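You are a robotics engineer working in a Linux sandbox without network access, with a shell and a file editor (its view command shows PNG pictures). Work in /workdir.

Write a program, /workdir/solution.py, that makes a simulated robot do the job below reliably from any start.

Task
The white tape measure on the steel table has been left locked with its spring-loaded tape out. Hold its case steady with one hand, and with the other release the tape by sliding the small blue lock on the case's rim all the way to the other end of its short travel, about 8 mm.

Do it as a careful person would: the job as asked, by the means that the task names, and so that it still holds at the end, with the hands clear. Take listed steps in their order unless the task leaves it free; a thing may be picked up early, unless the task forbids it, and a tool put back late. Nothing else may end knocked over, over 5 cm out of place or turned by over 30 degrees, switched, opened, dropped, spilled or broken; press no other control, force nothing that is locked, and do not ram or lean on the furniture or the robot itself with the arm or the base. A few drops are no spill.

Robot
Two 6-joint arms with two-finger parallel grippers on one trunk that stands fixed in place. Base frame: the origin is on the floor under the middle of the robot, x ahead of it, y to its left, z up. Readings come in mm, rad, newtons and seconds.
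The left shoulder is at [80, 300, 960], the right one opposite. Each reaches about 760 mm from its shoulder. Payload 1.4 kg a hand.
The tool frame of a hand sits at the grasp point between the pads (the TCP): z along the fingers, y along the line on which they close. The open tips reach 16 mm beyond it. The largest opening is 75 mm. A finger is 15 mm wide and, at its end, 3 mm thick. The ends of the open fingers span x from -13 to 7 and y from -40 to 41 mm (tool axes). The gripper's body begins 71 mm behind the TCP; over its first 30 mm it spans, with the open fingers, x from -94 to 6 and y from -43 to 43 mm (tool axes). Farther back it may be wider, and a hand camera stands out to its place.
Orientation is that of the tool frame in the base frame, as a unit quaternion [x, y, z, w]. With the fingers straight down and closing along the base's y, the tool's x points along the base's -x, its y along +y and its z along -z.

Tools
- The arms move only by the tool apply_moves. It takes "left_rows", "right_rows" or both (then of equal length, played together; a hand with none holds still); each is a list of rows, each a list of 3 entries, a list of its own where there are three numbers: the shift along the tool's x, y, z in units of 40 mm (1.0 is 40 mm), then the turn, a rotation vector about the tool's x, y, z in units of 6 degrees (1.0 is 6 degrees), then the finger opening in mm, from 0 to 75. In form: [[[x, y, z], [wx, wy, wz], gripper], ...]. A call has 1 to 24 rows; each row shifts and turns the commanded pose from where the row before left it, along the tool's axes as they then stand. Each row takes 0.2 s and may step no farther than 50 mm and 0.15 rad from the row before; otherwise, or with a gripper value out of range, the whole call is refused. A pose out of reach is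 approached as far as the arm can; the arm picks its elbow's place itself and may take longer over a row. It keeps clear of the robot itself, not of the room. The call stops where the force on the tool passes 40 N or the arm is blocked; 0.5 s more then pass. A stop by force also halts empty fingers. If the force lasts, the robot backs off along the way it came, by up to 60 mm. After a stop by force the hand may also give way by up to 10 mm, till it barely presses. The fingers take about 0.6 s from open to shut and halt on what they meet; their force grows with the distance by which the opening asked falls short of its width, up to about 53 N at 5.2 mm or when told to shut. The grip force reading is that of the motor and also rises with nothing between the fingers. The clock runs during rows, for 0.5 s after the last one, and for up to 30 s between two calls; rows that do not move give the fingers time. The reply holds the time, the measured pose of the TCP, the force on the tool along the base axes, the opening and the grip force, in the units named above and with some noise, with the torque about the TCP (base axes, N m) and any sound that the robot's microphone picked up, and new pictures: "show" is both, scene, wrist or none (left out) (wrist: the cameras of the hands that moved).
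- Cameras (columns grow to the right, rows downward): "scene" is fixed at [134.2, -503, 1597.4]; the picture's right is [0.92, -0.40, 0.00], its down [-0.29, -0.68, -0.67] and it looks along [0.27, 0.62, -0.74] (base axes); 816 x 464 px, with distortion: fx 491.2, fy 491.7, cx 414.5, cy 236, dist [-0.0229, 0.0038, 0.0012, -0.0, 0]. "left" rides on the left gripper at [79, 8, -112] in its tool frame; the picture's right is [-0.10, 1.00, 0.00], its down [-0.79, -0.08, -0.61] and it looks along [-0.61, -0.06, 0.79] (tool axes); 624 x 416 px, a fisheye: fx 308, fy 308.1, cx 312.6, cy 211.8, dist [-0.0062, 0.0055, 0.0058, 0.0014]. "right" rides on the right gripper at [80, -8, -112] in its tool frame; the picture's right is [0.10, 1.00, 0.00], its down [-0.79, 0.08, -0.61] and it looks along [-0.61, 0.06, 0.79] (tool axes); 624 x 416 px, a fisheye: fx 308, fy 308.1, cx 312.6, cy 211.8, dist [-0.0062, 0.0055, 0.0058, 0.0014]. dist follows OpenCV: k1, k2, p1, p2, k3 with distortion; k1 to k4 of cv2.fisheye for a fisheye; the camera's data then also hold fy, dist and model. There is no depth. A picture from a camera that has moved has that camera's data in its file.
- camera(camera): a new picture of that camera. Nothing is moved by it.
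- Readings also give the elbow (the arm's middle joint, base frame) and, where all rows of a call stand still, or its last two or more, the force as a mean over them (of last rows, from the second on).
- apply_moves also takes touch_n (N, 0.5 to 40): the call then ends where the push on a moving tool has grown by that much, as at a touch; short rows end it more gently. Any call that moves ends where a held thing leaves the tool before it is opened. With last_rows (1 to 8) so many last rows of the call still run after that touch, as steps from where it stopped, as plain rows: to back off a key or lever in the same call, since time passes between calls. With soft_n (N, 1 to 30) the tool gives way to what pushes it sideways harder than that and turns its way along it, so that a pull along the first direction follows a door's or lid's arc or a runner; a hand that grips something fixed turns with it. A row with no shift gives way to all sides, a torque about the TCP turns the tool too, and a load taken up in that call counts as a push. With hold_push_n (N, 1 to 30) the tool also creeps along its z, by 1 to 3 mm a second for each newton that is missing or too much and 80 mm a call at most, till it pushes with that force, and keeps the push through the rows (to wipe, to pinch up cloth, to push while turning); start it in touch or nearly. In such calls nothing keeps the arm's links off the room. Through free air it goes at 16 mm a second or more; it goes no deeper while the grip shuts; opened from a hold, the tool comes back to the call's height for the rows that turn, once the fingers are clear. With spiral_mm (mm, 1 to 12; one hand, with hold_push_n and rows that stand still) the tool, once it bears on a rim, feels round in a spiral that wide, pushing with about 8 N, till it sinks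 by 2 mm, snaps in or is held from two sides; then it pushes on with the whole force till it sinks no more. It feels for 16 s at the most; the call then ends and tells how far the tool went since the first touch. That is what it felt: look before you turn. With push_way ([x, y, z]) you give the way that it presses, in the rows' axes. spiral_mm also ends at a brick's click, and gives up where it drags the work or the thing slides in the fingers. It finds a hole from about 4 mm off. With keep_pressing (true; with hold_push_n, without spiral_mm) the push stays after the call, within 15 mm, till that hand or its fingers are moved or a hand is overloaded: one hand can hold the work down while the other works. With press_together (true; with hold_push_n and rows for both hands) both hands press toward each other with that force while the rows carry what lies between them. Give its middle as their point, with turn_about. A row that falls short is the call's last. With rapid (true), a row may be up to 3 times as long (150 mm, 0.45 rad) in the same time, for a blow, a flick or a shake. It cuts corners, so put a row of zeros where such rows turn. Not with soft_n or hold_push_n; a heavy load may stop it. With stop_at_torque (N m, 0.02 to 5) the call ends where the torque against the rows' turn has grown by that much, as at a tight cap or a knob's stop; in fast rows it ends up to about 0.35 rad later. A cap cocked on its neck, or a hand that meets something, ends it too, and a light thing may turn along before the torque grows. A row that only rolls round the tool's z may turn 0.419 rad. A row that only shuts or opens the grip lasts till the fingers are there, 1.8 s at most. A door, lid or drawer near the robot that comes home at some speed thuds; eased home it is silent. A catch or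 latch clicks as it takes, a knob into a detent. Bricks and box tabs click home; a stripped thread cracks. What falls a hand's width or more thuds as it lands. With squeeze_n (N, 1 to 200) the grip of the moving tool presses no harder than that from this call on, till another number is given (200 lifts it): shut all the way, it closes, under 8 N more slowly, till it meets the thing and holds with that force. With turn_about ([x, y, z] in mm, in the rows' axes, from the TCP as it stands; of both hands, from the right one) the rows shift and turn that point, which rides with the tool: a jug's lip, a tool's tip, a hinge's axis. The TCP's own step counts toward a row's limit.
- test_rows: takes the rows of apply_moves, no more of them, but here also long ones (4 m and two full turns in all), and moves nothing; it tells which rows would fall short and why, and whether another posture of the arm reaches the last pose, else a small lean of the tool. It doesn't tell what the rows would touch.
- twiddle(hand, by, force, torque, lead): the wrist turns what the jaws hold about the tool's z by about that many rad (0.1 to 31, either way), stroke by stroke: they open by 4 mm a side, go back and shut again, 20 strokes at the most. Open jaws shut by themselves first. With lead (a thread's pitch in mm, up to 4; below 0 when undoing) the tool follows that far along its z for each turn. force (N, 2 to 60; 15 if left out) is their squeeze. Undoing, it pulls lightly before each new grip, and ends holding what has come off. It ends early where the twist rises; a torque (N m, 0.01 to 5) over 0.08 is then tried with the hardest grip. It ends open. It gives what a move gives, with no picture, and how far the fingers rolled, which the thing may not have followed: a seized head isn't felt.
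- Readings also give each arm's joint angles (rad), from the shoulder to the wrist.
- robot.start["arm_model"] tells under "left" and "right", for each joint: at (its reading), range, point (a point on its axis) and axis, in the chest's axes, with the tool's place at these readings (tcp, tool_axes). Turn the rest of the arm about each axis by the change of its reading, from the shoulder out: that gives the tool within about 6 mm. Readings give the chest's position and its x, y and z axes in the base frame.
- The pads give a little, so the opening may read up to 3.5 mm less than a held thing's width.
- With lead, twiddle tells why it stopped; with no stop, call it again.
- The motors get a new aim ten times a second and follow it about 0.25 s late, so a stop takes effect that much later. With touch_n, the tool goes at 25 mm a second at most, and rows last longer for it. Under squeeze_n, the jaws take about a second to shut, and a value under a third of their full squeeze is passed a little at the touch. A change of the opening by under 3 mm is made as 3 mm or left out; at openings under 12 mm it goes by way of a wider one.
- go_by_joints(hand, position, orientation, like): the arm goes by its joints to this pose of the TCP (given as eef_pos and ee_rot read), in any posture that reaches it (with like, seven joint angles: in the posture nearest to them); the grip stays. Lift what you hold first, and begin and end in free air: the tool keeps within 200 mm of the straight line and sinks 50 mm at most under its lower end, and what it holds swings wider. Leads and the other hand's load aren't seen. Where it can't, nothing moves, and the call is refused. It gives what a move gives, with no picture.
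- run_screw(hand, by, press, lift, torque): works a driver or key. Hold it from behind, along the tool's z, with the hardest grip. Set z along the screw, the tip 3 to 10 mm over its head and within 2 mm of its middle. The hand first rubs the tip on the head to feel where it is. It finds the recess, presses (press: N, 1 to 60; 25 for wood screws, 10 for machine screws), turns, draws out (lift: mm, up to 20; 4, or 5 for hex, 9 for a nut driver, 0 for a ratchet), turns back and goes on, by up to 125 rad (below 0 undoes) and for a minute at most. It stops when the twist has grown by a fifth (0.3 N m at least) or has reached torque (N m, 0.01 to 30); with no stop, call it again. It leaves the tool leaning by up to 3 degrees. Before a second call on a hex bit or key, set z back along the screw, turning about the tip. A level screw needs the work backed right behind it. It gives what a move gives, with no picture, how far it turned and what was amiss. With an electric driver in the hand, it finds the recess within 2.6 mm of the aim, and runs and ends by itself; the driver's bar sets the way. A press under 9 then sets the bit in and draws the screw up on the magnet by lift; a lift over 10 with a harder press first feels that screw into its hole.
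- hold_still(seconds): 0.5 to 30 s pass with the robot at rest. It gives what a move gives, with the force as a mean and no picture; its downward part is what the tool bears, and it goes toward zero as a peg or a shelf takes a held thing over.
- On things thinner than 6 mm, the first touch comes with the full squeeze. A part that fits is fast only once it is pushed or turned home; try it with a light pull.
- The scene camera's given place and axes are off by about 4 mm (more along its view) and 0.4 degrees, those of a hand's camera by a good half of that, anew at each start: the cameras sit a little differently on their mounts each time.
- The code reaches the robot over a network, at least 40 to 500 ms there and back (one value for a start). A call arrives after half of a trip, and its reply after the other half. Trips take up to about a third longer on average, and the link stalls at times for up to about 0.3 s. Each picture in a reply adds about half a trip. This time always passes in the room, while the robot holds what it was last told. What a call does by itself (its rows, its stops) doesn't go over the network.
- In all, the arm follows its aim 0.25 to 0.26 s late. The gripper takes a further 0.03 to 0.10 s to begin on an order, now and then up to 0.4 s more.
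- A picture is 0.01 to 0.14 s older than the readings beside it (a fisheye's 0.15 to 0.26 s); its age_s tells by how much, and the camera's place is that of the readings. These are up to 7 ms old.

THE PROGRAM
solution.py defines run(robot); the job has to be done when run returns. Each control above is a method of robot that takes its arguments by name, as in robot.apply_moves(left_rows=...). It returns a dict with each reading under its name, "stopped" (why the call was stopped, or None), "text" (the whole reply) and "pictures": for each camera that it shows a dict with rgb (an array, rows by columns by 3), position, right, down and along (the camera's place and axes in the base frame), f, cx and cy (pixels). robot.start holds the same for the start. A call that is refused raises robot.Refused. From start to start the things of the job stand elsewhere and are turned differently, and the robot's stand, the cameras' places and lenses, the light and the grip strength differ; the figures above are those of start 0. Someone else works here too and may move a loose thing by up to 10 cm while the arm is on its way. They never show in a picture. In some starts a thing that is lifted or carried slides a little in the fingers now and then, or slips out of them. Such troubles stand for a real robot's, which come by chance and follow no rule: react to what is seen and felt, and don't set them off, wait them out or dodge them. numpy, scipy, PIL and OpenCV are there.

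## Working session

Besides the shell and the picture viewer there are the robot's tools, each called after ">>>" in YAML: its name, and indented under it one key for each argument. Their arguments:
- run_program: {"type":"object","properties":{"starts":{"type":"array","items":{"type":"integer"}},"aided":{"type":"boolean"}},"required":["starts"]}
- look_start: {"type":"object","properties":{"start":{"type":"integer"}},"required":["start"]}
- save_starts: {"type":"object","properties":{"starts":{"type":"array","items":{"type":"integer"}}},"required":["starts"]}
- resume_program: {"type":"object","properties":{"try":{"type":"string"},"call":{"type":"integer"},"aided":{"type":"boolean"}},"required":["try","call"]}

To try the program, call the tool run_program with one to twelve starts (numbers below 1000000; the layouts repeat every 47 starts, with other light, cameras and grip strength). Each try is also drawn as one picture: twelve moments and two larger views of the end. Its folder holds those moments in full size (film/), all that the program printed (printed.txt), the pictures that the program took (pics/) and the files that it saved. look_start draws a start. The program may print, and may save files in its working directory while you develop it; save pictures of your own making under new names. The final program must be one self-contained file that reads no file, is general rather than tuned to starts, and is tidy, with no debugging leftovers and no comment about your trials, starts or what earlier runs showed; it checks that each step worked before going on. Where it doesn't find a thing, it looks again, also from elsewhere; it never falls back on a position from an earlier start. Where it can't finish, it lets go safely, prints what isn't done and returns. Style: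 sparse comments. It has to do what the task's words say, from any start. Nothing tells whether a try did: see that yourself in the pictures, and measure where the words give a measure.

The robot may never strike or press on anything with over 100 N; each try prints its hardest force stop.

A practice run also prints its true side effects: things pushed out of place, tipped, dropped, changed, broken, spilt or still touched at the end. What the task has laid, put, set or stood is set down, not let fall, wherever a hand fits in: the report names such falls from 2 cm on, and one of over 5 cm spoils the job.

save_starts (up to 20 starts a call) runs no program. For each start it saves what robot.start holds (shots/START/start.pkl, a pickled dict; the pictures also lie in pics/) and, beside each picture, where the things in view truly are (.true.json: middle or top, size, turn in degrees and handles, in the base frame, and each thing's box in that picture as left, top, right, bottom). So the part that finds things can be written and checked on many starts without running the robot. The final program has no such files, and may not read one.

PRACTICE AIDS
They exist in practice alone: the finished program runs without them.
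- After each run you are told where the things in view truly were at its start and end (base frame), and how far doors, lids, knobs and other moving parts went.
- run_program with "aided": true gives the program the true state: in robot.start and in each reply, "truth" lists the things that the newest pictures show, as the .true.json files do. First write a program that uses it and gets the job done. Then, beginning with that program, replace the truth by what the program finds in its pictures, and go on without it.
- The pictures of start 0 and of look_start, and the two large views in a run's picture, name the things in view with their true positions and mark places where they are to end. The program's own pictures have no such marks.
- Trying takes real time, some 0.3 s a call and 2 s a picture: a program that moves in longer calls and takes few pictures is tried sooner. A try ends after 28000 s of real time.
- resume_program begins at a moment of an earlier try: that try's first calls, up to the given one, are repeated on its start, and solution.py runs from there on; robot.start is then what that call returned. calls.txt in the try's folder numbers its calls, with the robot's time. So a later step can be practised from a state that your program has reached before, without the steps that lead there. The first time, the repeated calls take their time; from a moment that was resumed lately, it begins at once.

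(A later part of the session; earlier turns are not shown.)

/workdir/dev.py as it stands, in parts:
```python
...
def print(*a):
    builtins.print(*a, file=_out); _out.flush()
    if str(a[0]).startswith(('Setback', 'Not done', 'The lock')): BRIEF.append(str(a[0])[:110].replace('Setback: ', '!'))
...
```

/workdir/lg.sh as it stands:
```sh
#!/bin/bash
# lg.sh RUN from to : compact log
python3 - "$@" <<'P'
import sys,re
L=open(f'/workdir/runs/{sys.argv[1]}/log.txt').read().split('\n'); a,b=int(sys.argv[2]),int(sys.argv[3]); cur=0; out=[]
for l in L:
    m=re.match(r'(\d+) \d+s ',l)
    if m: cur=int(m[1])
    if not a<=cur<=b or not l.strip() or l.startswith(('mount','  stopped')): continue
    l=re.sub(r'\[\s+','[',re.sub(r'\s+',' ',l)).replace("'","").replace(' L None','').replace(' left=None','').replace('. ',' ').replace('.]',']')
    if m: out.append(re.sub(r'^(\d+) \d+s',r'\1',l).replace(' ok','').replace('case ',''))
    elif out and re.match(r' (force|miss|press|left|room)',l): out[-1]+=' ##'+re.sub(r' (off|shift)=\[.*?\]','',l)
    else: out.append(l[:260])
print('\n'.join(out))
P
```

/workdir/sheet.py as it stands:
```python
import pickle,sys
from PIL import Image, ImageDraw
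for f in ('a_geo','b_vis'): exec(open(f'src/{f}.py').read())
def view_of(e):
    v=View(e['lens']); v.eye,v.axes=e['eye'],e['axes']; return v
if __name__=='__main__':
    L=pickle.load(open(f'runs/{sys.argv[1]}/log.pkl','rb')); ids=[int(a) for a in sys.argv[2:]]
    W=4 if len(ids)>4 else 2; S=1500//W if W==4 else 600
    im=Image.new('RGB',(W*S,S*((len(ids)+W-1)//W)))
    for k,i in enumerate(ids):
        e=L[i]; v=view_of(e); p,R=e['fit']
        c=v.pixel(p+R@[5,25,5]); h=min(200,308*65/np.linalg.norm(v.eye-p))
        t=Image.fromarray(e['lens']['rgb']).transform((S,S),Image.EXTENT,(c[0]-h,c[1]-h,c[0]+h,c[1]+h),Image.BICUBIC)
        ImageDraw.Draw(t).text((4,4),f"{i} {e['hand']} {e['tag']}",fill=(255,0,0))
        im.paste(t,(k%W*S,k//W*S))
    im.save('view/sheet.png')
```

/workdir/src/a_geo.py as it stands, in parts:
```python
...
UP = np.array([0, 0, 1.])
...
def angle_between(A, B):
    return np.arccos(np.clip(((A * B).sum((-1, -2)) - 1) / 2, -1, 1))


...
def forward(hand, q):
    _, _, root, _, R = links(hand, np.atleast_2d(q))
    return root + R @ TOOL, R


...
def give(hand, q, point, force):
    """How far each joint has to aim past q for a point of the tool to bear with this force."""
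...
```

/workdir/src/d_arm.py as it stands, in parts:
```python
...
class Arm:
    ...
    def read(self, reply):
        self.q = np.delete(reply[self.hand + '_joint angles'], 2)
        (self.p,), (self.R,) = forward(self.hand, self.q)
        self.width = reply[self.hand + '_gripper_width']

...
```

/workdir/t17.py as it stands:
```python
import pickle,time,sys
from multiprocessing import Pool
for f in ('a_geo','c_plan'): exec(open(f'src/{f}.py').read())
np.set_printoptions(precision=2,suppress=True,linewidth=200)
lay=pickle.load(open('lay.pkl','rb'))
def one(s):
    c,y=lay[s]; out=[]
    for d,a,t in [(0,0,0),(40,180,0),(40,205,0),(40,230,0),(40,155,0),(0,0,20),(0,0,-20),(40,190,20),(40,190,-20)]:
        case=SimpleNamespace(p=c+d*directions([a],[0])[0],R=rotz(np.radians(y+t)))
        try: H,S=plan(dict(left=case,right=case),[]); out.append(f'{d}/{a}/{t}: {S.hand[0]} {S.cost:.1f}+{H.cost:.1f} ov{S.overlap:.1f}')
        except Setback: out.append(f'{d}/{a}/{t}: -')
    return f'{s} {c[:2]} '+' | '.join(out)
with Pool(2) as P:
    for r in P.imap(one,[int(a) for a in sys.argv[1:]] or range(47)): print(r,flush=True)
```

View /workdir/runs/018_start2/film.png

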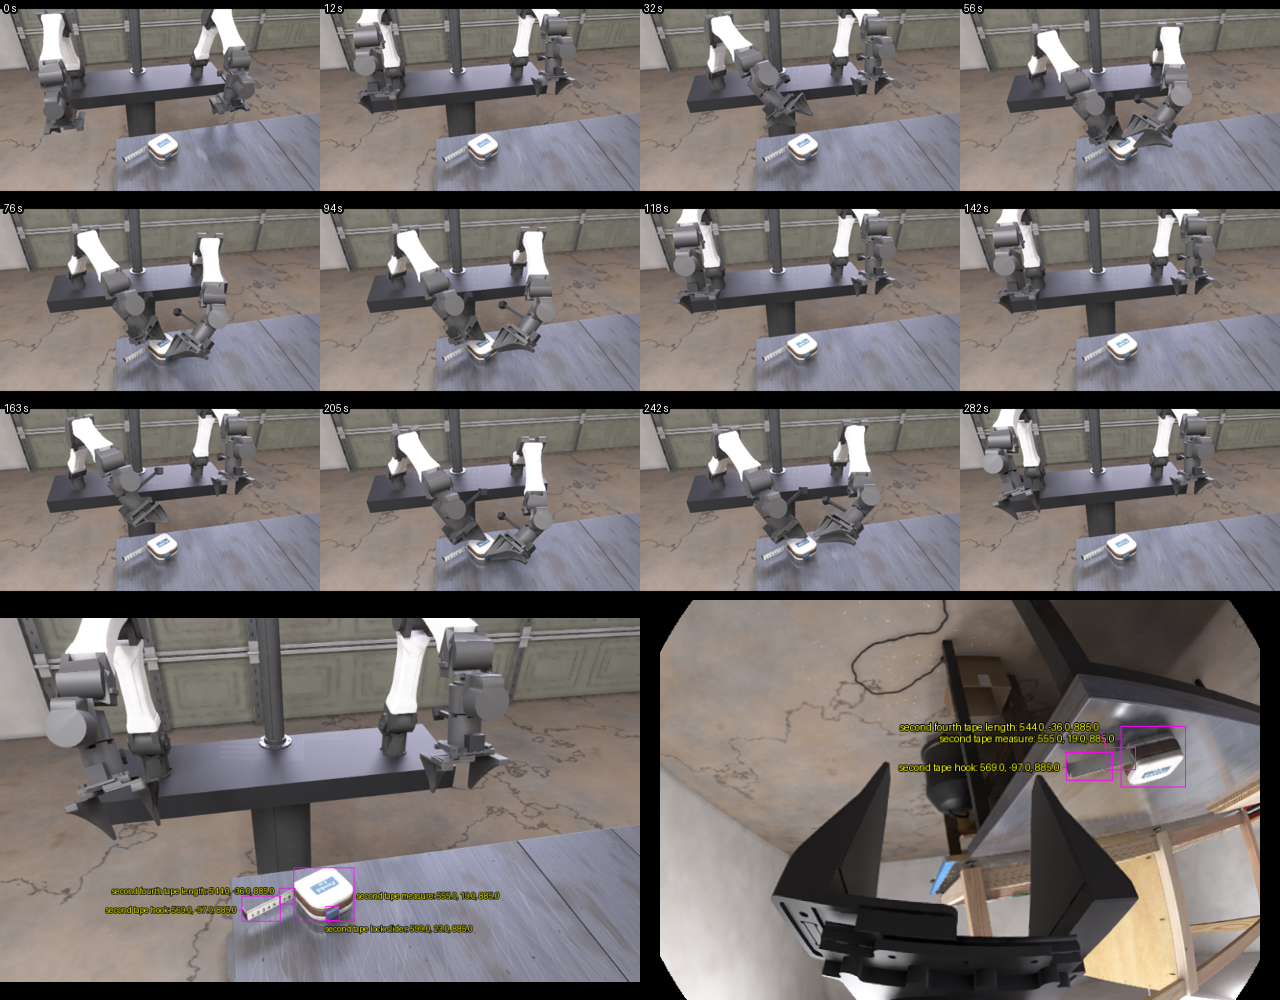

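```bash
cd /workdir && for r in 017_start28 017_start0 017_start3 018_start0 018_start5 018_start29; do echo == $r; python3 - $r <<'P'
import sys,re
L=open(f'runs/{sys.argv[1]}/log.txt').read().split('\n')
for i,l in enumerate(L):
    if re.match(r'\s+force=',l):
        m=re.search(r'(\d+) (\d+) case \[.*?\] (\S+) tilt.*F (\[.*?\]).*\| (.*)',L[i-1])
        print(re.sub(r'\s+',' ',l).replace('left=None',''), '| e',m[1],m[2],'F',re.sub(r'\s+',' ',m[4]),m[5])
P
done
```

```text
== 017_start28
== 017_start0
== 017_start3
== 018_start0
 force=2 weight=0.0 gone=0.3 left=6.5 off=[-0.3 -0.2 -0. ] shift=[ 0.8 -1.8 -0.5] lag=17.5 width=24.6 | e 49 20 F [ 4. -5. 2.] [493.0, 166.0] 119.0 lock 7.9
 force=3.0 weight=0.0 gone=0.2 left=6.5 off=[-0.2 0.1 -0.1] shift=[ 1.5 -2.5 -0.2] lag=25.9 width=24.6 | e 54 19 F [ 5. -5. 2.] [493.0, 166.0] 120.0 lock 7.8
 force=4.0 weight=0.0 gone=1.1 left=5.5 off=[-1.1 0. 0.1] shift=[ 1.4 -2.8 -0.8] lag=33.0 width=24.6 | e 49 20 F [3. 2. 0.] [493.0, 166.0] 120.0 lock 6.6
 force=4.0 weight=0.0 gone=0.5 left=6.0 off=[-0.5 0.3 0.2] shift=[ 2.3 -3.6 -1.2] lag=33.1 width=24.6 | e 48 23 F [4. 0. 1.] [493.0, 166.0] 120.0 lock 6.4
 force=5.0 weight=0.0 gone=4.2 left=2.5 off=[-4.2 0.3 0.3] shift=[ 2.1 -3.1 -1.3] lag=39.6 width=24.3 | e 51 21 F [ 5. -1. 0.] [493.0, 166.0] 120.0 lock 3.5
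== 018_start5
 force=2 weight=0 gone=-0.0  off=[ 0. -0. 0.] shift=[ 1.2 -0.9 -0. ] lag=7.1 width=21.4 | e 114 42 F [12. 2. 2.] [621.0, 244.0] -149.0 lock 7.9
 force=3.0 weight=0.7 gone=0.3  off=[-0.3 0.1 0.1] shift=[ 0.8 -0.2 -0. ] lag=7.5 width=21.4 | e 112 42 F [11. 1. 2.] [621.0, 244.0] -148.0 lock 7.6
 force=4.0 weight=0.7 gone=1.6  off=[-1.6 0.1 0.1] shift=[0.9 0.2 0.6] lag=8.8 width=21.4 | e 110 42 F [ 3. -1. 2.] [621.0, 244.0] -148.0 lock 6.2
 force=4.0 weight=0.7 gone=3.0  off=[-3. 0. 0.1] shift=[ 1.8 -0.8 -0.2] lag=7.9 width=21.4 | e 116 42 F [12. 0. -0.] [621.0, 244.0] -148.0 lock 4.7
 force=4.0 weight=0.7 gone=4.1  off=[-4.1 0.1 0.1] shift=[ 1.4 -0.2 -0.1] lag=9.3 width=21.4 | e 113 38 F [8. 1. 2.] [622.0, 244.0] -148.0 lock 3.8
 force=4.0 weight=0.7 gone=4.6  off=[-4.6 -0. 0.1] shift=[1.6 0. 0.6] lag=8.9 width=21.4 | e 117 41 F [13. 2. 2.] [622.0, 244.0] -148.0 lock 3.0
 force=5.0 weight=0.7 gone=4.5  off=[-4.5 -0.1 0.2] shift=[1.5 0.5 0.2] lag=12.9 width=21.4 | e 124 39 F [6. 0. 2.] [622.0, 245.0] -147.0 lock 2.8
 force=6.0 weight=0.7 gone=4.6  off=[-4.6 -0.1 0.1] shift=[2.9 0.2 1.6] lag=14.3 width=21.1 | e 120 41 F [ 2. -1. 1.] [622.0, 245.0] -146.0 lock 2.5
 force=7.0 weight=0.7 gone=4.7  off=[-4.7 -0.3 0.1] shift=[2.7 1.1 0.5] lag=20.7 width=21.1 | e 115 37 F [10. 0. -0.] [623.0, 246.0] -145.0 lock 1.8
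 force=8.0 weight=0.7 gone=4.6  off=[-4.6 -0.4 0.1] shift=[4.2 1.9 1.6] lag=21.2 width=20.7 | e 109 36 F [10. -1. -1.] [623.0, 246.0] -142.0 lock 1.3
 force=9.0 weight=0.7 gone=4.3  off=[-4.3 -0.3 -0. ] shift=[5.1 3.2 0.4] lag=9.7 width=20.3 | e 103 36 F [ 3. -2. 2.] [623.0, 247.0] -140.0 lock 1.0
 force=10.0 weight=0.7 gone=4.9  off=[-4.9 -0.3 -0.3] shift=[4.5 3.5 1. ] lag=7.3 width=19.9 | e 106 38 F [ 3. -2. 1.] [623.0, 247.0] -138.0 lock -0.0
== 018_start29
 force=2 weight=0.0 gone=0.3  off=[-0.3 0.1 0. ] shift=[0.8 0.5 0. ] lag=11.1 width=24.8 | e 126 37 F [-1. 7. -0.] [541.0, 99.0] -98.0 lock 7.7
 force=3.0 weight=0.0 gone=0.6  off=[-0.6 0.1 0.1] shift=[0.1 1.5 0. ] lag=14.9 width=24.8 | e 131 38 F [ 7. -9. -0.] [541.0, 99.0] -97.0 lock 7.2
 force=4.0 weight=0.0 gone=1.0  off=[-1. 0.1 0. ] shift=[-0.4 2.4 0.3] lag=19.7 width=24.8 | e 130 40 F [ 7. -7. 0.] [541.0, 99.0] -97.0 lock 6.8
 force=5.0 weight=0.0 gone=1.7  off=[-1.7 -0. 0.1] shift=[-0.2 3. -0.3] lag=25.0 width=24.8 | e 135 40 F [ 8. -3. -0.] [541.0, 99.0] -97.0 lock 5.9
 force=6.0 weight=0.0 gone=1.7  off=[-1.7 -0.1 0.1] shift=[0.7 3.8 1.4] lag=29.4 width=24.4 | e 134 39 F [6. 3. 1.] [541.0, 100.0] -96.0 lock 5.6
 force=7.0 weight=0.0 gone=1.9  off=[-1.9 -0.2 0.2] shift=[3.5 4.7 1. ] lag=36.1 width=24.4 | e 139 40 F [ 11. -10. -2.] [542.0, 100.0] -96.0 lock 5.3Traceback (most recent call last):
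  File "<stdin>", line 2, in <module>
FileNotFoundError: [Errno 2] No such file or directory: 'runs/017_start28/log.txt'
Traceback (most recent call last):
  File "<stdin>", line 2, in <module>
FileNotFoundError: [Errno 2] No such file or directory: 'runs/017_start0/log.txt'
Traceback (most recent call last):
  File "<stdin>", line 2, in <module>
FileNotFoundError: [Errno 2] No such file or directory: 'runs/017_start3/log.txt'
```

```bash
cd /workdir && OMP_NUM_THREADS=1 python3 t17.py 1 2 7 9 18 27 30 35 41 46
```

```text
1 [ 561. -106.] 0/0/0: r 2.5+1.9 ov5.0 | 40/180/0: r 1.3+1.5 ov5.7 | 40/205/0: r 1.5+1.7 ov5.7 | 40/230/0: r 2.0+1.9 ov5.5 | 40/155/0: r 1.4+1.4 ov5.7 | 0/0/20: l 4.0+1.3 ov4.0 | 0/0/-20: r 1.0+2.1 ov6.5 | 40/190/20: l 1.7+1.3 ov6.9 | 40/190/-20: r 0.3+1.7 ov6.2
2 [556.  23.] 0/0/0: l 1.4+1.8 ov6.5 | 40/180/0: l 1.3+1.5 ov5.9 | 40/205/0: l 1.3+1.4 ov5.9 | 40/230/0: l 1.3+1.4 ov6.2 | 40/155/0: l 1.1+1.8 ov6.9 | 0/0/20: l 1.3+1.7 ov5.9 | 0/0/-20: r 4.5+0.9 ov3.5 | 40/190/20: l 0.4+1.4 ov6.1 | 40/190/-20: r 2.6+0.6 ov5.3
7 [621. 186.] 0/0/0: l 5.4+4.1 ov4.0 | 40/180/0: l 2.0+3.5 ov6.9 | 40/205/0: l 1.9+3.4 ov6.9 | 40/230/0: l 2.3+3.4 ov6.3 | 40/155/0: l 2.4+3.8 ov6.3 | 0/0/20: l 1.4+4.0 ov6.4 | 0/0/-20: - | 40/190/20: l 1.3+3.3 ov6.2 | 40/190/-20: -
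9 [609.  33.] 0/0/0: r 2.7+1.7 ov5.3 | 40/180/0: r 1.6+1.2 ov5.5 | 40/205/0: r 1.6+1.3 ov5.5 | 40/230/0: r 1.9+1.5 ov5.5 | 40/155/0: r 1.9+1.2 ov5.5 | 0/0/20: - | 0/0/-20: r 1.1+1.8 ov6.5 | 40/190/20: r 5.3+1.0 ov3.1 | 40/190/-20: r 1.0+1.5 ov6.5
18 [564. 228.] 0/0/0: l 3.2+4.8 ov3.8 | 40/180/0: l 1.5+3.6 ov5.2 | 40/205/0: l 1.5+3.3 ov5.2 | 40/230/0: l 3.1+3.3 ov5.9 | 40/155/0: l 1.2+4.7 ov5.9 | 0/0/20: - | 0/0/-20: l 1.2+4.4 ov5.9 | 40/190/20: - | 40/190/-20: l 1.2+3.2 ov5.9
27 [541. 277.] 0/0/0: l 0.7+4.3 ov6.9 | 40/180/0: l 0.1+3.8 ov6.7 | 40/205/0: l 0.1+3.6 ov6.7 | 40/230/0: l 0.2+3.5 ov6.7 | 40/155/0: l 0.2+4.1 ov6.9 | 0/0/20: l 0.2+4.2 ov6.0 | 0/0/-20: l 2.5+4.3 ov6.9 | 40/190/20: l 0.1+3.5 ov5.8 | 40/190/-20: l 0.7+3.8 ov5.9
30 [584. 244.] 0/0/0: r 3.1+0.6 ov5.6 | 40/180/0: r 2.0+0.3 ov5.9 | 40/205/0: r 1.8+0.3 ov5.7 | 40/230/0: r 1.8+0.5 ov5.7 | 40/155/0: r 2.5+0.3 ov6.0 | 0/0/20: - | 0/0/-20: r 1.8+0.8 ov6.4 | 40/190/20: r 4.5+0.3 ov4.4 | 40/190/-20: r 1.0+0.5 ov6.5
35 [611. -29.] 0/0/0: l 1.5+2.0 ov6.4 | 40/180/0: l 1.3+1.6 ov6.2 | 40/205/0: l 1.3+1.5 ov6.5 | 40/230/0: l 1.4+1.6 ov6.4 | 40/155/0: l 1.3+1.7 ov6.2 | 0/0/20: l 1.3+1.9 ov5.9 | 0/0/-20: - | 40/190/20: l 1.3+1.4 ov5.9 | 40/190/-20: l 2.1+1.7 ov6.3
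41 [637.  78.] 0/0/0: r 3.0+1.9 ov5.6 | 40/180/0: r 2.0+1.4 ov5.4 | 40/205/0: r 1.9+1.5 ov5.5 | 40/230/0: r 2.1+1.7 ov5.4 | 40/155/0: r 2.2+1.4 ov5.0 | 0/0/20: - | 0/0/-20: r 1.4+2.0 ov6.4 | 40/190/20: r 6.1+1.3 ov3.1 | 40/190/-20: r 1.0+1.6 ov6.5
46 [651. -93.] 0/0/0: r 1.5+4.3 ov5.2 | 40/180/0: l 2.5+1.6 ov4.3 | 40/205/0: l 3.1+1.6 ov3.9 | 40/230/0: l 4.0+1.7 ov3.9 | 40/155/0: l 1.9+1.8 ov5.2 | 0/0/20: l 1.6+2.7 ov6.4 | 0/0/-20: - | 40/190/20: l 1.2+1.8 ov6.5 | 40/190/-20: l 1.8+1.5 ov5.9
```

```bash
cd /workdir && ./lg.sh 018_start18 0 12 | cut -c1-330; grep -n -i "stopped\|  >" runs/018_start18/log.txt | head; tail -5 runs/018_start18/calls.txt | cut -c1-300; ls runs/017_start28
```

```text
0 l choose 135 49 [565.9 226.8 886.6] 126.2 tilt [-0.5 -2 ] tip [8.8 47.8 66.2] F [-2 -2 1] L 8.0 | [564.0, 228.0] 127.0 lock 8.0
1 r choose 141 54 [560.6 228.5 887.1] 125.6 tilt [6.5 -1.9] tip [-9.7 15.8 92.5] F [0 6 -2] L 7.5 | [564.0, 228.0] 127.0 lock 8.0
 hold right {room: 7.31, cost: 5.59, p: [-32.2, 3.87, 27.64], q: [0.6, 1.35, 0.6, -0.01, 1.05, 1.49], foot: [6.3, -3.0, 16.0], press: 7.8, point: [-20.0, -6.0, 20.0], opening: 0.0} z [0.44 -0.85 -0.29] x [0.88 0.47 -0.02]
 slide left {cost: 1.73, p: [16.35, 55.54, 7.49], q: [0.26, 0.34, 1.89, 0.26, 1.92, 0.86], opening: 37.19, overlap: 4.34, over_table: 5.17} z [-0.24 -0.6 -0.77] x [-0.18 0.8 -0.57]
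2 r hold 151 56 [563 226.3 890.2] 126.2 tilt [6.6 -2 ] tip [-13.4 -4.1 95.8] F [0 0 1] L 7.5 | [564.0, 228.0] 127.0 lock 8.0
3 r hold 143 49 [563.9 228 890.7] 126.3 tilt [6.7 -2 ] tip [-23.4 -5.4 55.7] F [-1 -13 0] L 7.75 | [564.0, 228.0] 127.0 lock 8.0
4 r hold 123 42 [567.8 226.3 890.4] 126.0 tilt [6.7 -2 ] tip [-21.9 -5.4 27 ] F [-1 -6 -1] L 8.0 | [564.0, 228.0] 127.0 lock 8.0
5 r hold 127 43 [567.7 227.4 891.4] 126.1 tilt [6.7 -2.1] tip [-24.7 -7.2 27.6] F [-1 6 -1] L 8.0 | [564.0, 228.0] 127.0 lock 8.0
6 r hold 118 37 [567.9 227.6 890.9] 126.1 tilt [6.6 -2.2] tip [-23.8 -7.9 24.9] F [-1 3 -0] L 7.75 | [564.0, 228.0] 127.0 lock 8.0
7 r hold 126 41 [568 226.8 891.3] 126.3 tilt [6.7 -2.1] tip [-23.9 -8.9 29 ] F [0 4 -1] L 8.0 | [564.0, 228.0] 127.0 lock 8.0
8 r hold 107 36 [567.3 226.2 887 ] 125.7 tilt [6.8 -1.5] tip [-23.9 -9.7 21.5] F [1 4 5] L 7.75 | [564.0, 228.0] 127.0 lock 8.0 ## press=4.0 miss=[1.2 0.1 -1.5] lag=53.7
 > stopped in row 2 (right hand): the arm was blocked (hand on something outside); the commanded pose is now the measured one
Setback: the right arm was held up: stopped in row 2 (right hand): the arm was blocked (hand on something outside); the commanded pose is now the measured one.
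9 l choose 139 50 [565.7 227.3 886.3] 125.8 tilt [-0.5 -1.9] tip [8.6 47.6 66.2] F [2 1 1] L 7.75 | [564.0, 228.0] 127.0 lock 8.0
10 r choose 147 54 [561 228.6 887.8] 125.4 tilt [6.4 -2 ] tip [-9.8 16.1 87.9] F [0 -3 1] L 7.5 | [564.0, 228.0] 127.0 lock 8.0
 hold right {room: 4.37, cost: 5.62, p: [-32.25, 3.8, 27.65], q: [0.6, 1.35, 0.59, -0.01, 1.06, 1.49], foot: [6.3, -3.0, 16.0], press: 7.81, point: [-20.0, -6.0, 20.0], opening: 0.0} z [0.45 -0.85 -0.29] x [0.88 0.47 -0.01]
 slide left {cost: 1.24, p: [16.3, 54.69, 8.87], q: [0.27, 0.36, 1.86, 0.3, 1.96, 0.85], opening: 36.81, overlap: 5.19, over_table: 7.51} z [-0.2 -0.61 -0.77] x [-0.15 0.79 -0.59]
11 r hold 152 53 [564 225.9 889.6] 125.9 tilt [6.7 -2 ] tip [-14.3 -5.3 86.9] F [1 4 0] L 7.5 | [564.0, 228.0] 127.0 lock 8.0
12 r hold 149 46 [565.4 227.5 892.3] 126.0 tilt [6.6 -2.2] tip [-22.3 -6.5 46.8] F [-1 -12 0] L 7.75 | [564.0, 228.0] 127.0 lock 8.0
14:  stopped: stopped in row 2 (right hand): the arm was blocked (hand on something outside); the commanded pose is now the measured one
15:  > stopped in row 2 (right hand): the arm was blocked (hand on something outside); the commanded pose is now the measured one
16:Setback: the right arm was held up: stopped in row 2 (right hand): the arm was blocked (hand on something outside); the commanded pose is now the measured one.
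27:  stopped: stopped in row 3 (right hand): the arm was blocked (hand on something outside); the commanded pose is now the measured one
28:  > stopped in row 3 (right hand): the arm was blocked (hand on something outside); the commanded pose is now the measured one
29:Setback: the right arm was held up: stopped in row 3 (right hand): the arm was blocked (hand on something outside); the commanded pose is now the measured one.
97 133.6 s apply_moves
98 133.8 s test_rows
99 134.8 s apply_moves
100 135.0 s test_rows
101 137.5 s apply_moves
calls.txt
film
film.png
log.pkl
moves.pkl
pics
printed.txt
solution.py
```

```bash
cd /workdir && ./lg.sh 018_start29 14 60 | cut -c1-300; grep -n -i "stopped\|  >" runs/018_start29/log.txt | head
```

```text
14 r pinch 129 38 [535.1 100.8 895.8] -96.7 tilt [-2.1 -1.9] tip [14.2 46.6 1.2] F [5 -8 1] | [541.0, 99.0] -98.0 lock 8.0 ## miss=[0.6 1.1 1.5]
15 r pinch 131 40 [535.5 101.3 896.8] -96.7 tilt [-2.2 -2 ] tip [13.8 47.1 -1.6] F [3 -6 1] | [541.0, 99.0] -98.0 lock 7.9 ## miss=[0.2 1.7 -1.3] width=25.2 expected=26.1
16 r slide 126 37 [536.3 101.8 896.8] -96.7 tilt [-2.1 -2.1] tip [13.5 47.1 -1.6] F [-1 7 -0] | [541.0, 99.0] -98.0 lock 7.7 ## force=2 weight=0.0 gone=0.3 lag=11.1 width=24.8
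17 r slide 131 38 [535.7 102.8 896.8] -96.4 tilt [-2.2 -2.1] tip [13.1 47.1 -1.6] F [7 -9 -0] | [541.0, 99.0] -97.0 lock 7.2 ## force=3.0 weight=0.0 gone=0.6 lag=14.9 width=24.8
18 r slide 130 40 [535.1 103.7 897 ] -96.2 tilt [-2.2 -2.2] tip [12.8 47.1 -1.6] F [7 -7 0] | [541.0, 99.0] -97.0 lock 6.8 ## force=4.0 weight=0.0 gone=1.0 lag=19.7 width=24.8
19 r slide 135 40 [535.3 104.3 896.4] -96.0 tilt [-2.1 -2.2] tip [12.1 47.1 -1.5] F [8 -3 -0] | [541.0, 99.0] -97.0 lock 5.9 ## force=5.0 weight=0.0 gone=1.7 lag=25.0 width=24.8
20 r slide 134 39 [536.2 105.1 898.1] -95.2 tilt [-2.2 -2.2] tip [12 47.1 -1.4] F [6 3 1] | [541.0, 100.0] -96.0 lock 5.6 ## force=6.0 weight=0.0 gone=1.7 lag=29.4 width=24.4
21 r slide 139 40 [539 106 897.8] -94.7 tilt [-2.2 -2.3] tip [11.9 47.2 -1.3] F [11 -10 -2] | [542.0, 100.0] -96.0 lock 5.3 ## force=7.0 weight=0.0 gone=1.9 lag=36.1 width=24.4
 > stopped in row 4 (right hand): the force on the tool passed its limit at 40 N (the readings are from after the stop); the commanded pose is now the measured one
Setback: the right arm was held up: stopped in row 4 (right hand): the force on the tool passed its limit at 40 N (the readings are from after the stop); the commanded pose is now the measured one.
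 > stopped in row 4 (right hand): the force on the tool passed its limit at 40 N (the readings are from after the stop); the commanded pose is now the measured one
Setback: the right arm was held up: stopped in row 4 (right hand): the force on the tool passed its limit at 40 N (the readings are from after the stop); the commanded pose is now the measured one.
22 r choose 115 50 [533.3 104.9 896.1] -93.8 tilt [-2.6 -1.6] tip [15.2 63.4 69.6] F [1 -2 0] | [540.0, 103.0] -95.0 lock 3.2
23 l choose 156 60 [551.4 94.2 902.8] -97.5 tilt [-5.3 1.3] tip [-7.6 15.4 165.6] F [-0 -0 -0] | [540.0, 103.0] -95.0 lock 3.2
 hold left {room: 30.49, cost: 0.25, p: [-5.63, 0.19, 36.18], q: [0.24, 0.72, 1.11, 0.88, 1.35, 1.12], foot: [-6.0, 3.0, 16.0], press: 18.03, point: [-8.0, 6.0, 20.0], opening: 0.0} z [0.26 0.29 -0.92] x [0.82 -0.58 0.04]
 slide right {cost: 4.17, p: [28.96, 44.23, 7.46], q: [0.4, 1.08, 0.99, 0.1, 0.79, 0.99], opening: 34.35, overlap: 5.27, over_table: 1.87} z [-0.88 0.19 -0.44] x [-0.17 -0.98 -0.08]
24 l hold 147 60 [551.7 96.8 904.2] -97.6 tilt [-5.6 1.5] tip [-5.3 31.5 181.1] F [-1 -6 -2] L 3.25 | [540.0, 103.0] -95.0 lock 3.2
25 l hold 128 59 [548.7 96.2 901.5] -97.7 tilt [-5.7 1.8] tip [-2.6 43.9 146.1] F [-0 3 2] | [540.0, 103.0] -95.0 lock 3.2
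26 l hold 141 60 [549.9 96.7 901.8] -97.6 tilt [-6 1.7] tip [1.2 41.1 140.8] F [-1 1 2] L 3.25 | [540.0, 103.0] -95.0 lock 3.2
27 l hold 148 59 [549.5 95.3 901.9] -97.6 tilt [-6.1 1.6] tip [2.5 42.2 141.8] F [-1 -0 1] | [540.0, 103.0] -95.0 lock 3.2
28 l hold 139 60 [549.3 95 902.1] -97.5 tilt [-6 1.7] tip [7.2 40.6 139.1] F [0 0 2] | [540.0, 103.0] -95.0 lock 3.2
Setback: the left hand doesnt settle where it should.
Not done: the lock isnt known to be at the other end.
42:  stopped: stopped in row 4 (right hand): the force on the tool passed its limit at 40 N (the readings are from after the stop); the commanded pose is now the measured one
43:  > stopped in row 4 (right hand): the force on the tool passed its limit at 40 N (the readings are from after the stop); the commanded pose is now the measured one
44:Setback: the right arm was held up: stopped in row 4 (right hand): the force on the tool passed its limit at 40 N (the readings are from after the stop); the commanded pose is now the measured one.
45:  stopped: stopped in row 4 (right hand): the force on the tool passed its limit at 40 N (the readings are from after the stop); the commanded pose is now the measured one
46:  > stopped in row 4 (right hand): the force on the tool passed its limit at 40 N (the readings are from after the stop); the commanded pose is now the measured one
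47:Setback: the right arm was held up: stopped in row 4 (right hand): the force on the tool passed its limit at 40 N (the readings are from after the stop); the commanded pose is now the measured one.
```

```bash
cd /workdir && for r in 018_start0 018_start5 018_start2; do echo == $r; ./lg.sh $r 0 60 | grep -E "pinch|slide (left|right)" | cut -c1-230 | sed -E 's/tilt \[[^]]*\] //; s/cost: [0-9.]+, //'; done; for r in 017_start28 017_start3 017_start0; do echo == $r;  grep -E "expected|force=" runs/$r/printed.txt | tr -s ' ' | cut -c1-150; done
```

```text
== 018_start0
 slide right {p: [11.91, 54.02, 10.3], q: [0.87, 0.81, 1.11, 0.48, 1.64, 0.38], opening: 36.35, overlap: 5.88, over_table: 9.98} z [0.16 -0.62 -0.77] x [0.12 0.78 -0.61]
9 r pinch 124 54 [492 176.9 898.9] 120.5 tip [15.6 39.2 70.1] F [-1 4 0] L 7.5 | [493.0, 166.0] 120.0 lock 8.0
 slide right {p: [11.91, 54.02, 10.3], q: [0.87, 0.82, 1.11, 0.48, 1.64, 0.38], opening: 36.35, overlap: 5.88, over_table: 9.98} z [0.16 -0.62 -0.77] x [0.12 0.78 -0.61] ## room=19.4
10 r pinch 127 54 [492.5 177 899.2] 120.7 tip [16 39.1 70.5] F [1 -2 -0] L 8.0 | [493.0, 166.0] 120.0 lock 8.0
11 r pinch 104 40 [492.3 174.9 898.7] 121.0 tip [15.1 56.7 34.5] F [-1 3 -1] L 8.0 | [493.0, 166.0] 120.0 lock 8.0 ## miss=[3.6 -2.8 22 ]
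12 r pinch 73 29 [491.8 174.2 898.8] 120.8 tip [12.1 60.1 12.6] F [-1 7 -1] L 8.0 | [493.0, 166.0] 120.0 lock 8.0 ## miss=[0.6 0.7 0.1]
13 r pinch 59 25 [491 174.2 898.1] 120.8 tip [15.7 43.2 -0.5] F [-1 8 0] L 8.0 | [493.0, 166.0] 120.0 lock 8.0 ## miss=[1.3 0.1 1.5]
14 r pinch 54 21 [490.7 174.3 898.5] 119.3 tip [14.1 43.3 -0.5] F [0 1 1] L 7.0 | [493.0, 166.0] 119.0 lock 8.0 ## miss=[-0.3 0.2 1.5] width=24.6 expected=26.3
== 018_start5
 slide right {p: [30.48, 44.8, 8.12], q: [0.73, 1.26, 0.69, 0.08, 1.84, 1.7], opening: 34.28, overlap: 4.92, over_table: 2.69} z [-0.89 0.13 -0.44] x [-0.11 -0.99 -0.06]
10 r pinch 101 30 [619.5 249.1 897.3] -148.9 tip [13 42.6 78.1] F [0 1 2] | [621.0, 244.0] -149.0 lock 8.0
 slide right {p: [30.48, 44.8, 8.12], q: [0.73, 1.27, 0.67, 0.1, 1.85, 1.7], opening: 34.28, overlap: 4.92, over_table: 2.69} z [-0.89 0.13 -0.44] x [-0.11 -0.99 -0.06] ## room=35.5
11 r pinch 101 29 [619.5 248.8 898 ] -148.9 tip [13.1 42.4 76.2] F [6 1 1] | [621.0, 244.0] -149.0 lock 8.0
12 r pinch 104 34 [622.3 244.4 897.4] -149.1 tip [34.6 41.5 34.7] F [9 2 -0] | [621.0, 244.0] -149.0 lock 8.0
13 r pinch 100 35 [623 244.4 898 ] -149.3 tip [34.9 46.7 34.1] F [8 1 1] | [621.0, 244.0] -149.0 lock 8.0 ## miss=[-0.9 -1.9 23.3]
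14 r pinch 107 38 [622.7 243.9 897.9] -149.1 tip [34.9 48.5 11.8] F [9 1 -0] | [621.0, 244.0] -149.0 lock 8.0 ## miss=[-0.9 -0.1 1 ]
15 r pinch 120 39 [622.1 243.6 896.5] -149.2 tip [15.5 45 4.6] F [9 0 1] | [621.0, 244.0] -149.0 lock 8.0
16 r pinch 120 41 [621.9 244.1 897.9] -149.2 tip [15.9 46 0.8] F [10 0 1] | [621.0, 244.0] -149.0 lock 8.0 ## miss=[-0.3 0.2 -0.3]
17 r pinch 114 42 [622.6 243.5 898 ] -149.1 tip [16.4 46.4 -1 ] F [8 1 2] | [621.0, 244.0] -149.0 lock 8.0 ## miss=[0.2 0.6 -2.1] width=21.4 expected=24.3
== 018_start2
 slide left {p: [2.97, 44.35, 8.62], q: [0.24, 1.0, 1.01, 0.46, 0.92, 0.94], opening: 36.58, overlap: 6.53, over_table: 1.99} z [0.79 0 -0.62] x [0 -1 -0]
8 l pinch 102 35 [556.5 21.4 882.9] -63.6 tip [18.4 47.5 69.6] F [-4 -3 -1] | [556.0, 23.0] -63.0 lock 8.0
 slide left {p: [2.97, 44.35, 8.62], q: [0.24, 1.0, 1.01, 0.46, 0.92, 0.94], opening: 36.58, overlap: 6.53, over_table: 1.99} z [0.79 0 -0.62] x [0 -1 -0] ## room=38.1
9 l pinch 104 34 [557 21.4 883.8] -63.6 tip [18.5 47.6 69.3] F [1 0 1] | [556.0, 23.0] -63.0 lock 8.0
10 l pinch 99 36 [557.2 20.6 883.5] -63.7 tip [0.1 50.2 35.1] F [-5 -6 -1] | [556.0, 23.0] -63.0 lock 8.0 ## miss=[1.3 1.5 23.2]
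11 l pinch 103 36 [556.9 21.1 883.2] -63.5 tip [-2.1 49.5 11 ] F [-5 -4 -1] | [556.0, 23.0] -63.0 lock 8.0 ## miss=[-0.9 0.8 -0.9]
12 l pinch 100 33 [557 21 883.3] -63.6 tip [15.8 46.3 1.8] F [-2 -2 1] | [556.0, 23.0] -63.0 lock 8.0
13 l pinch 99 34 [556.5 20.8 883.7] -62.8 tip [15.6 45.7 -0.1] F [-5 -4 1] | [556.0, 23.0] -62.0 lock 8.0
14 l pinch 106 35 [556.3 22.1 883.4] -61.4 tip [16.9 45.5 -1.2] F [-6 -3 1] | [555.0, 24.0] -61.0 lock 8.0
15 l pinch 102 32 [554.9 22.1 883.1] -60.0 tip [16.5 45.5 0.6] F [-8 -6 -1] | [554.0, 24.0] -59.0 lock 8.0 ## miss=[0.9 2.1 1.8]
16 l pinch 109 35 [555.1 21.8 883.1] -60.5 tip [15.4 45.7 -2 ] F [-3 0 0] | [554.0, 24.0] -60.0 lock 8.0 ## miss=[-0.2 2.4 -0.7] width=26.4 expected=26.6
 slide left {p: [-1.28, 44.35, 7.45], q: [0.2, 0.95, 1.28, 0.03, 0.78, 1.05], opening: 34.23, overlap: 6.28, over_table: 2.36} z [0.9 0 -0.44] x [0 -1 -0]
27 l pinch 100 34 [556.9 19.4 882.1] -63.9 tip [15 48.8 72 ] F [-3 -3 1] | [555.0, 21.0] -64.0 lock 8.0
 slide left {p: [-1.28, 44.35, 7.45], q: [0.21, 0.95, 1.28, 0.02, 0.78, 1.05], opening: 34.23, overlap: 6.28, over_table: 2.36} z [0.9 0 -0.44] x [0 -1 -0] ## room=36.5
28 l pinch 100 34 [556.7 19.8 882.6] -63.9 tip [15.4 48.9 72.1] F [-1 1 1] | [555.0, 21.0] -64.0 lock 8.0
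29 l pinch 95 32 [556 19 882.7] -64.0 tip [-5.2 51.4 31.7] F [-2 -3 2] | [555.0, 21.0] -64.0 lock 8.0 ## miss=[-0.1 2.7 21.9]
30 l pinch 99 29 [556.2 19.1 882.6] -64.1 tip [-5.2 47.4 10.3] F [-4 -4 2] | [555.0, 21.0] -64.0 lock 8.0 ## miss=[-0.1 -1.2 0.5]
31 l pinch 97 26 [556.6 19.7 882.8] -64.7 tip [11.8 46.8 1.9] F [-4 -4 1] | [555.0, 21.0] -64.0 lock 8.0
32 l pinch 96 27 [556 19.2 883.1] -63.9 tip [14.3 45.9 0.2] F [-4 -4 1] | [554.0, 22.0] -63.0 lock 8.0
33 l pinch 95 27 [555.3 19.3 882.6] -63.0 tip [15.1 45.9 1.6] F [-4 -4 1] | [554.0, 22.0] -62.0 lock 8.0
34 l pinch 94 28 [554.7 20.1 882.9] -61.7 tip [15.2 45.9 1.1] F [-4 -4 1] | [553.0, 23.0] -61.0 lock 8.0 ## miss=[1.1 2.6 0.7]
35 l pinch 99 30 [554.6 20.1 882.4] -61.7 tip [15.9 45.9 -2.2] F [-2 2 1] | [553.0, 22.0] -61.0 lock 8.0 ## miss=[1.8 2.6 -2.6] width=23.1 expected=24.2
== 017_start28
 miss=[0.2 1.4 0.2] width=28.9 expected=28.1
 force=1 gone=0.0 left=None off=[-0. 0. 0.1] shift=[ 1.4 2.3 -0.3] lag=5.0 width=28.9
 force=2.0 gone=0.0 left=None off=[-0. 0.1 0.1] shift=[ 1.5 3.2 -0.4] lag=6.4 width=28.9
 force=3.0 gone=1.7 left=None off=[-1.7 0.1 0.1] shift=[ 1.7 3.5 -0.7] lag=9.4 width=28.9
 force=3.0 gone=1.8 left=None off=[-1.8 0. 0.1] shift=[ 1.4 3.4 -1.3] lag=10.7 width=28.9
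 force=4.0 gone=5.4 left=None off=[-5.4 0.1 0.1] shift=[ 1.8 3.4 -1.4] lag=12.3 width=28.9
 force=4.0 gone=8.1 left=None off=[-8.1 0.1 0.2] shift=[ 1.6 3.4 -1.3] lag=12.7 width=28.9
 force=4.0 gone=8.0 left=None off=[-8. 0. 0.2] shift=[ 1.6 3.3 -0.8] lag=15.6 width=28.9
 force=5.0 gone=8.1 left=None off=[-8.1 0. 0.1] shift=[ 1.8 4.2 -1.3] lag=19.2 width=28.9
 force=6.0 gone=8.1 left=None off=[-8.1 0. 0.1] shift=[ 0.5 4.5 -1.7] lag=23.3 width=28.9
== 017_start3
 miss=[0.2 1.6 0.6] width=28.9 expected=28.1
 force=1 gone=0.1 left=None off=[-0.1 0. 0. ] shift=[-0.1 -0. 0.4] lag=8.9 width=28.9
 force=2.0 gone=0.0 left=None off=[-0. 0. 0.1] shift=[0.4 0.2 0.7] lag=14.6 width=28.9
 force=3.0 gone=0.1 left=None off=[-0.1 0. 0. ] shift=[0.8 0.2 0.2] lag=21.2 width=28.9
 force=4.0 gone=0.2 left=None off=[-0.2 0. -0. ] shift=[0.9 0.2 0.4] lag=27.1 width=28.9
 force=5.0 gone=0.3 left=None off=[-0.3 0. 0. ] shift=[1.3 0.4 1.1] lag=32.7 width=28.9
 force=6.0 gone=0.4 left=None off=[-0.4 -0. 0.1] shift=[1.7 0.6 1.3] lag=39.2 width=28.9
 force=7.0 gone=0.8 left=None off=[-0.8 0. -0. ] shift=[1.8 0.6 1.5] lag=45.4 width=28.9
 force=8.0 gone=0.8 left=None off=[-0.8 -0. 0.1] shift=[2.2 0.7 1.5] lag=51.5 width=28.9
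 force=9.0 gone=2.5 left=None off=[-2.5 -0.1 0. ] shift=[2.4 0.7 2. ] lag=56.7 width=28.9
 force=9.0 gone=4.7 left=None off=[-4.7 -0. -0. ] shift=[2.7 0.4 1.5] lag=56.9 width=28.9
 force=9.0 gone=7.9 left=None off=[-7.9 -0. -0.1] shift=[2.1 0.7 1.1] lag=56.5 width=28.9
 force=9.0 gone=8.1 left=None off=[-8.1 0. -0.1] shift=[2.6 1. 2.2] lag=56.4 width=28.9
 force=10.0 gone=8.1 left=None off=[-8.1 0. -0.2] shift=[2.6 1. 2.1] lag=63.9 width=28.9
 force=11.0 gone=8.0 left=None off=[-8. -0.1 -0.3] shift=[3.4 1.6 2. ] lag=68.9 width=28.9
== 017_start0
 miss=[ 0.5 -1. 6.2] width=23.2 expected=25.1
 force=1 gone=0.3 left=8.0 off=[-0.3 -0.1 0. ] shift=[-0.5 -0.5 -0.5] lag=11.5 width=23.2
 force=2.0 gone=0.1 left=8.5 off=[-0.1 -0. 0.1] shift=[ 0.8 -1.6 -0.5] lag=17.5 width=23.2
 force=3.0 gone=0.2 left=8.0 off=[-0.2 -0. -0. ] shift=[ 0.2 -1.6 -0.8] lag=26.8 width=23.2
 force=4.0 gone=0.7 left=7.5 off=[-0.7 -0. 0. ] shift=[ 1. -2.4 0. ] lag=32.9 width=23.2
 force=5.0 gone=4.4 left=4.0 off=[-4.4 -0.2 -0.1] shift=[ 1.1 -3.1 -0.7] lag=38.2 width=23.0
 force=5.0 gone=6.8 left=1.5 off=[-6.8 3.7 1.2] shift=[ 4.3 -2.2 -2.5] lag=38.0 width=23.0
 force=5.0 gone=9.2 left=-1.0 off=[-9.2 -0.8 -0.8] shift=[ 0.9 -4.1 -1.1] lag=41.0 width=23.0
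 force=5.0 gone=8.8 left=0.0 off=[-8.8 2.3 -0.2] shift=[ 3.5 -3.6 -1.3] lag=41.7 width=23.0
```

```bash
cd /workdir && cat > t18.py <<'P'
import re,sys,glob,ast
for f in ('a_geo',): exec(open(f'src/{f}.py').read())
np.set_printoptions(precision=3,suppress=True,linewidth=200)
for r in sorted(glob.glob('runs/01[5-8]_*')):
    try: L=open(r+'/log.txt').read().split('\n')
    except: L=open(r+'/printed.txt').read().split('\n')
    H=None
    for i,l in enumerate(L):
        m=re.match(r'\s+hold (left|right) (\{.*\})',l)
        if m: H=(m[1],ast.literal_eval(m[2]))
        m=re.match(r'\s+press=([\d.]+).*lag=([\d.]+)',l)
        if m and H and not any('press=' in x for x in L[i+1:i+3]):
            h,d=H; q=np.array([d['q']]); N=float(m[1]); blocked=any('blocked' in x for x in L[i+1:i+3])
            g=give(h,q,np.array(d['foot']),-N*UP)
            if blocked: g=g*98/float(m[2])
            print(r[5:],N,m[2],g[0],'ang %.2f'%angle_between(forward(h,q)[1],forward(h,q+g)[1])[0],'BLOCKED'*blocked)
P
python3 t18.py; grep -l blocked runs/*/printed.txt runs/*/log.txt | head -20
```

```text
017_start0 26.0 90.1 [ 0.     0.14   0.081 -0.011  0.204 -0.056] ang 0.28 
017_start28 14.4 94.6 [ 0.     0.098  0.064  0.147  0.127 -0.035] ang 0.32 
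017_start29 17.9 96.3 [ 0.     0.108  0.07   0.11   0.199 -0.031] ang 0.34 
017_start3 18.2 98.0 [ 0.     0.105  0.065  0.07   0.226 -0.001] ang 0.33 
018_start0 26.0 91.9 [ 0.     0.141  0.081 -0.005  0.204 -0.056] ang 0.29 
018_start18 4.0 53.7 [ 0.     0.064  0.04   0.139  0.035 -0.035] ang 0.23 BLOCKED
018_start18 4.0 42.6 [-0.     0.081  0.051  0.177  0.043 -0.044] ang 0.29 BLOCKED
018_start2 12.8 96.4 [ 0.     0.089  0.057  0.135  0.11  -0.031] ang 0.29 
018_start2 13.5 95.2 [ 0.     0.094  0.058  0.125  0.128 -0.019] ang 0.30 
018_start29 18.5 97.2 [ 0.     0.115  0.077  0.153  0.122 -0.032] ang 0.36 
018_start5 15.3 95.5 [ 0.     0.101  0.063  0.116  0.17  -0.02 ] ang 0.32 
runs/010_start2/printed.txt
runs/010_start5/printed.txt
runs/013_start2/printed.txt
runs/013_start5/printed.txt
runs/014_start25/printed.txt
runs/016_start2/printed.txt
runs/016_start7/printed.txt
runs/018_start18/printed.txt
runs/018_start18/log.txt
```

```bash
cd /workdir && sed -n 36,58p runs/018_start18/calls.txt | tr '\n' ';'; echo; ./lg.sh 018_start18 13 20 | cut -c1-250; grep -B3 -h "blocked" runs/016_start2/printed.txt runs/016_start7/printed.txt runs/014_start25/printed.txt | cut -c1-200 | head -30
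```

```text
36 54.5 s camera;37 54.9 s test_rows;38 57.4 s apply_moves;39 57.5 s camera;40 58.0 s test_rows;41 61.6 s apply_moves;42 61.8 s test_rows;43 63.1 s apply_moves;44 63.3 s test_rows;45 64.6 s apply_moves;46 64.8 s camera;47 65.2 s test_rows;48 66.5 s apply_moves;49 66.7 s test_rows;50 68.2 s apply_moves;51 68.4 s test_rows;52 69.5 s apply_moves;53 69.7 s test_rows;54 72.1 s apply_moves;55 72.3 s test_rows;56 75.0 s apply_moves;57 75.3 s test_rows;58 78.0 s apply_moves;
13 r hold 132 41 [566.9 227.5 892 ] 126.1 tilt [6.7 -2.1] tip [-24.2 -7.8 28.9] F [-1 -3 -1] L 7.75 | [564.0, 228.0] 127.0 lock 8.0
14 r hold 121 37 [566.5 227.2 888.6] 125.9 tilt [6.7 -1.7] tip [-24.3 -8.4 21.7] F [1 8 4] L 7.75 | [564.0, 228.0] 127.0 lock 8.0 ## press=4.0 miss=[0.8 1.3 -1.2] lag=42.6
 > stopped in row 3 (right hand): the arm was blocked (hand on something outside); the commanded pose is now the measured one
Setback: the right arm was held up: stopped in row 3 (right hand): the arm was blocked (hand on something outside); the commanded pose is now the measured one.
Not done: the lock isnt known to be at the other end.
       press=[ 0.  0. -4.] miss=[ 0.4 -0.1 -1.1] lag=33.2
7 53s r hold ok 104 46 case [558.7  17.7 875.8] -62.4 tilt [3.4 1.3] tip [-5.3 22.9 21.2] F [-0. -2.  8.] L None | [556.0, 23.0] -63.0 lock 8.0
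       press=[  0.   0. -10.] miss=[ 0.3  0.1 -1.3] lag=83.9
  stopped: stopped in row 3 (right hand): the arm was blocked (hand on something outside); the commanded pose is now the measured one
  > stopped in row 3 (right hand): the arm was blocked (hand on something outside); the commanded pose is now the measured one
Setback: the right arm was held up: stopped in row 3 (right hand): the arm was blocked (hand on something outside); the commanded pose is now the measured one.
--
       press=[ 0.  0. -4.] miss=[ 0.7 -0.1 -1.2] lag=28.8
15 112s r hold ok 102 44 case [559.4  16.5 876. ] -62.6 tilt [3.4 1.3] tip [-4.9 22.7 21.2] F [-1. -6.  8.] L None | [556.0, 23.0] -63.0 lock 8.0
       press=[  0.   0. -10.] miss=[ 0.7 -0.1 -1.3] lag=80.6
  stopped: stopped in row 3 (right hand): the arm was blocked (hand on something outside); the commanded pose is now the measured one
  > stopped in row 3 (right hand): the arm was blocked (hand on something outside); the commanded pose is now the measured one
Setback: the right arm was held up: stopped in row 3 (right hand): the arm was blocked (hand on something outside); the commanded pose is now the measured one.
--
29 148s r hold ok 96 17 case [616.  186.8 901.2] -66.6 tilt [-0.9 -2.6] tip [ 7.1  9.9 24.7] F [-1. -2.  1.] L None | [620.0, 186.0] -67.0 lock 8.0
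30 152s r hold ok 101 24 case [615.3 187.4 898.8] -66.6 tilt [-0.9 -2.3] tip [ 8.7 10.  21.8] F [-1.  1.  3.] L None | [620.0, 186.0] -67.0 lock 8.0
       press=[ 0.  0. -4.] miss=[-1.1  0.  -1.4] lag=55.4
  stopped: stopped in row 3 (right hand): the arm was blocked (hand on something outside); the commanded pose is now the measured one
  > stopped in row 3 (right hand): the arm was blocked (hand on something outside); the commanded pose is now the measured one
Setback: the right arm was held up: stopped in row 3 (right hand): the arm was blocked (hand on something outside); the commanded pose is now the measured one.
--
3 17s r xrun ok 146 51 case [527.3 141.  882.5] 40.8 tilt [0.9 1.1] tip [ 1.4  3.7 33.7] F [-6.  0. -1.] [527.0, 143.0] 38.0 lock 8.0
4 19s r xrun ok 143 46 case [527.4 141.2 882.6] 40.9 tilt [0.9 1. ] tip [ 2.1  5.4 27.1] F [-7.  1. -1.] [527.0, 143.0] 38.0 lock 8.0
5 20s r xrun ok 137 43 case [527.2 140.8 881.4] 40.7 tilt [1.  1.4] tip [-1.4  4.8 21.1] F [-9. -0.  1.] [527.0, 143.0] 38.0 lock 8.0
  stopped: stopped in row 4 (right hand): the arm was blocked (hand on something outside); the commanded pose is now the measured one
  > stopped in row 4 (right hand): the arm was blocked (hand on something outside); the commanded pose is now the measured one
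--
    ~~~~~~~~~^^^^^^^^^^^^^^^^^^^^^^^^^^^^^^^^^^^^^^^^^^^^^^^^^^^^^^^^^^^^^^^^^^^^^^^^^^^^^^^^^^^
  File "solution.py", line 556, in play
    raise Setback(f"the {self.hand} arm was held up: {reply['stopped'] or 'out of reach'}")
```

```bash
cd /workdir && ./lg.sh 018_start0 14 24 | cut -c1-200 && python3 sheet.py 018_start0 12 14 19 20
```

```text
14 r pinch 54 21 [490.7 174.3 898.5] 119.3 tilt [-2.2 -1.7] tip [14.1 43.3 -0.5] F [0 1 1] L 7.0 | [493.0, 166.0] 119.0 lock 8.0 ## miss=[-0.3 0.2 1.5] width=24.6 expected=26.3
15 r slide 49 20 [491.5 172.5 898 ] 118.8 tilt [-2.1 -1.4] tip [13.7 43.1 -0.5] F [4 -5 2] L 6.5 | [493.0, 166.0] 119.0 lock 7.9 ## force=2 weight=0.0 gone=0.3 left=6.5 lag=17.5 width=24.6
16 r slide 54 19 [492.2 171.8 898.3] 118.9 tilt [-2 -1.4] tip [13.6 43.2 -0.5] F [5 -5 2] L 6.5 | [493.0, 166.0] 120.0 lock 7.8 ## force=3.0 weight=0.0 gone=0.2 left=6.5 lag=25.9 width=24.6
17 r slide 49 20 [492.1 171.5 897.7] 119.2 tilt [-2.1 -1.3] tip [12.6 43.2 -0.4] F [3 2 0] L 5.5 | [493.0, 166.0] 120.0 lock 6.6 ## force=4.0 weight=0.0 gone=1.1 left=5.5 lag=33.0 width=24.6
18 r slide 48 23 [493 170.7 897.3] 119.9 tilt [-2.1 -1.4] tip [13 43.5 -0.2] F [4 0 1] L 6.0 | [493.0, 166.0] 120.0 lock 6.4 ## force=4.0 weight=0.0 gone=0.5 left=6.0 lag=33.1 width=24.6
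19 r slide 51 21 [492.8 171.2 897.2] 119.2 tilt [-2.2 -1.3] tip [9.5 43.4 -0.2] F [5 -1 0] L 2.5 | [493.0, 166.0] 120.0 lock 3.5 ## force=5.0 weight=0.0 gone=4.2 left=2.5 lag=39.6 width=24.3
20 r slide FAIL 41 20 [495.5 170 897.6] 115.2 tilt [-2.4 -1 ] tip [5.2 42.9 0.2] F [7 -4 3] | [493.0, 166.0] 120.0 lock -0.0
Setback: the tape measure isnt where it was.
21 r withdraw 72 46 [490.1 176.2 899.8] 120.5 tilt [-2.3 -1.7] tip [-1.3 65.4 13.3] F [2 -7 -1] L -0.25 | [493.0, 166.0] 120.0 lock 0.0 ## left=-0.25
22 l check 134 60 [495.5 153.5 902.7] 117.4 tilt [-3.8 1.7] tip [44 66 57] F [-2 -2 2] L 0.0 | [493.0, 166.0] 120.0 lock 0.0
The lock is at the other end and the tape is released.
```

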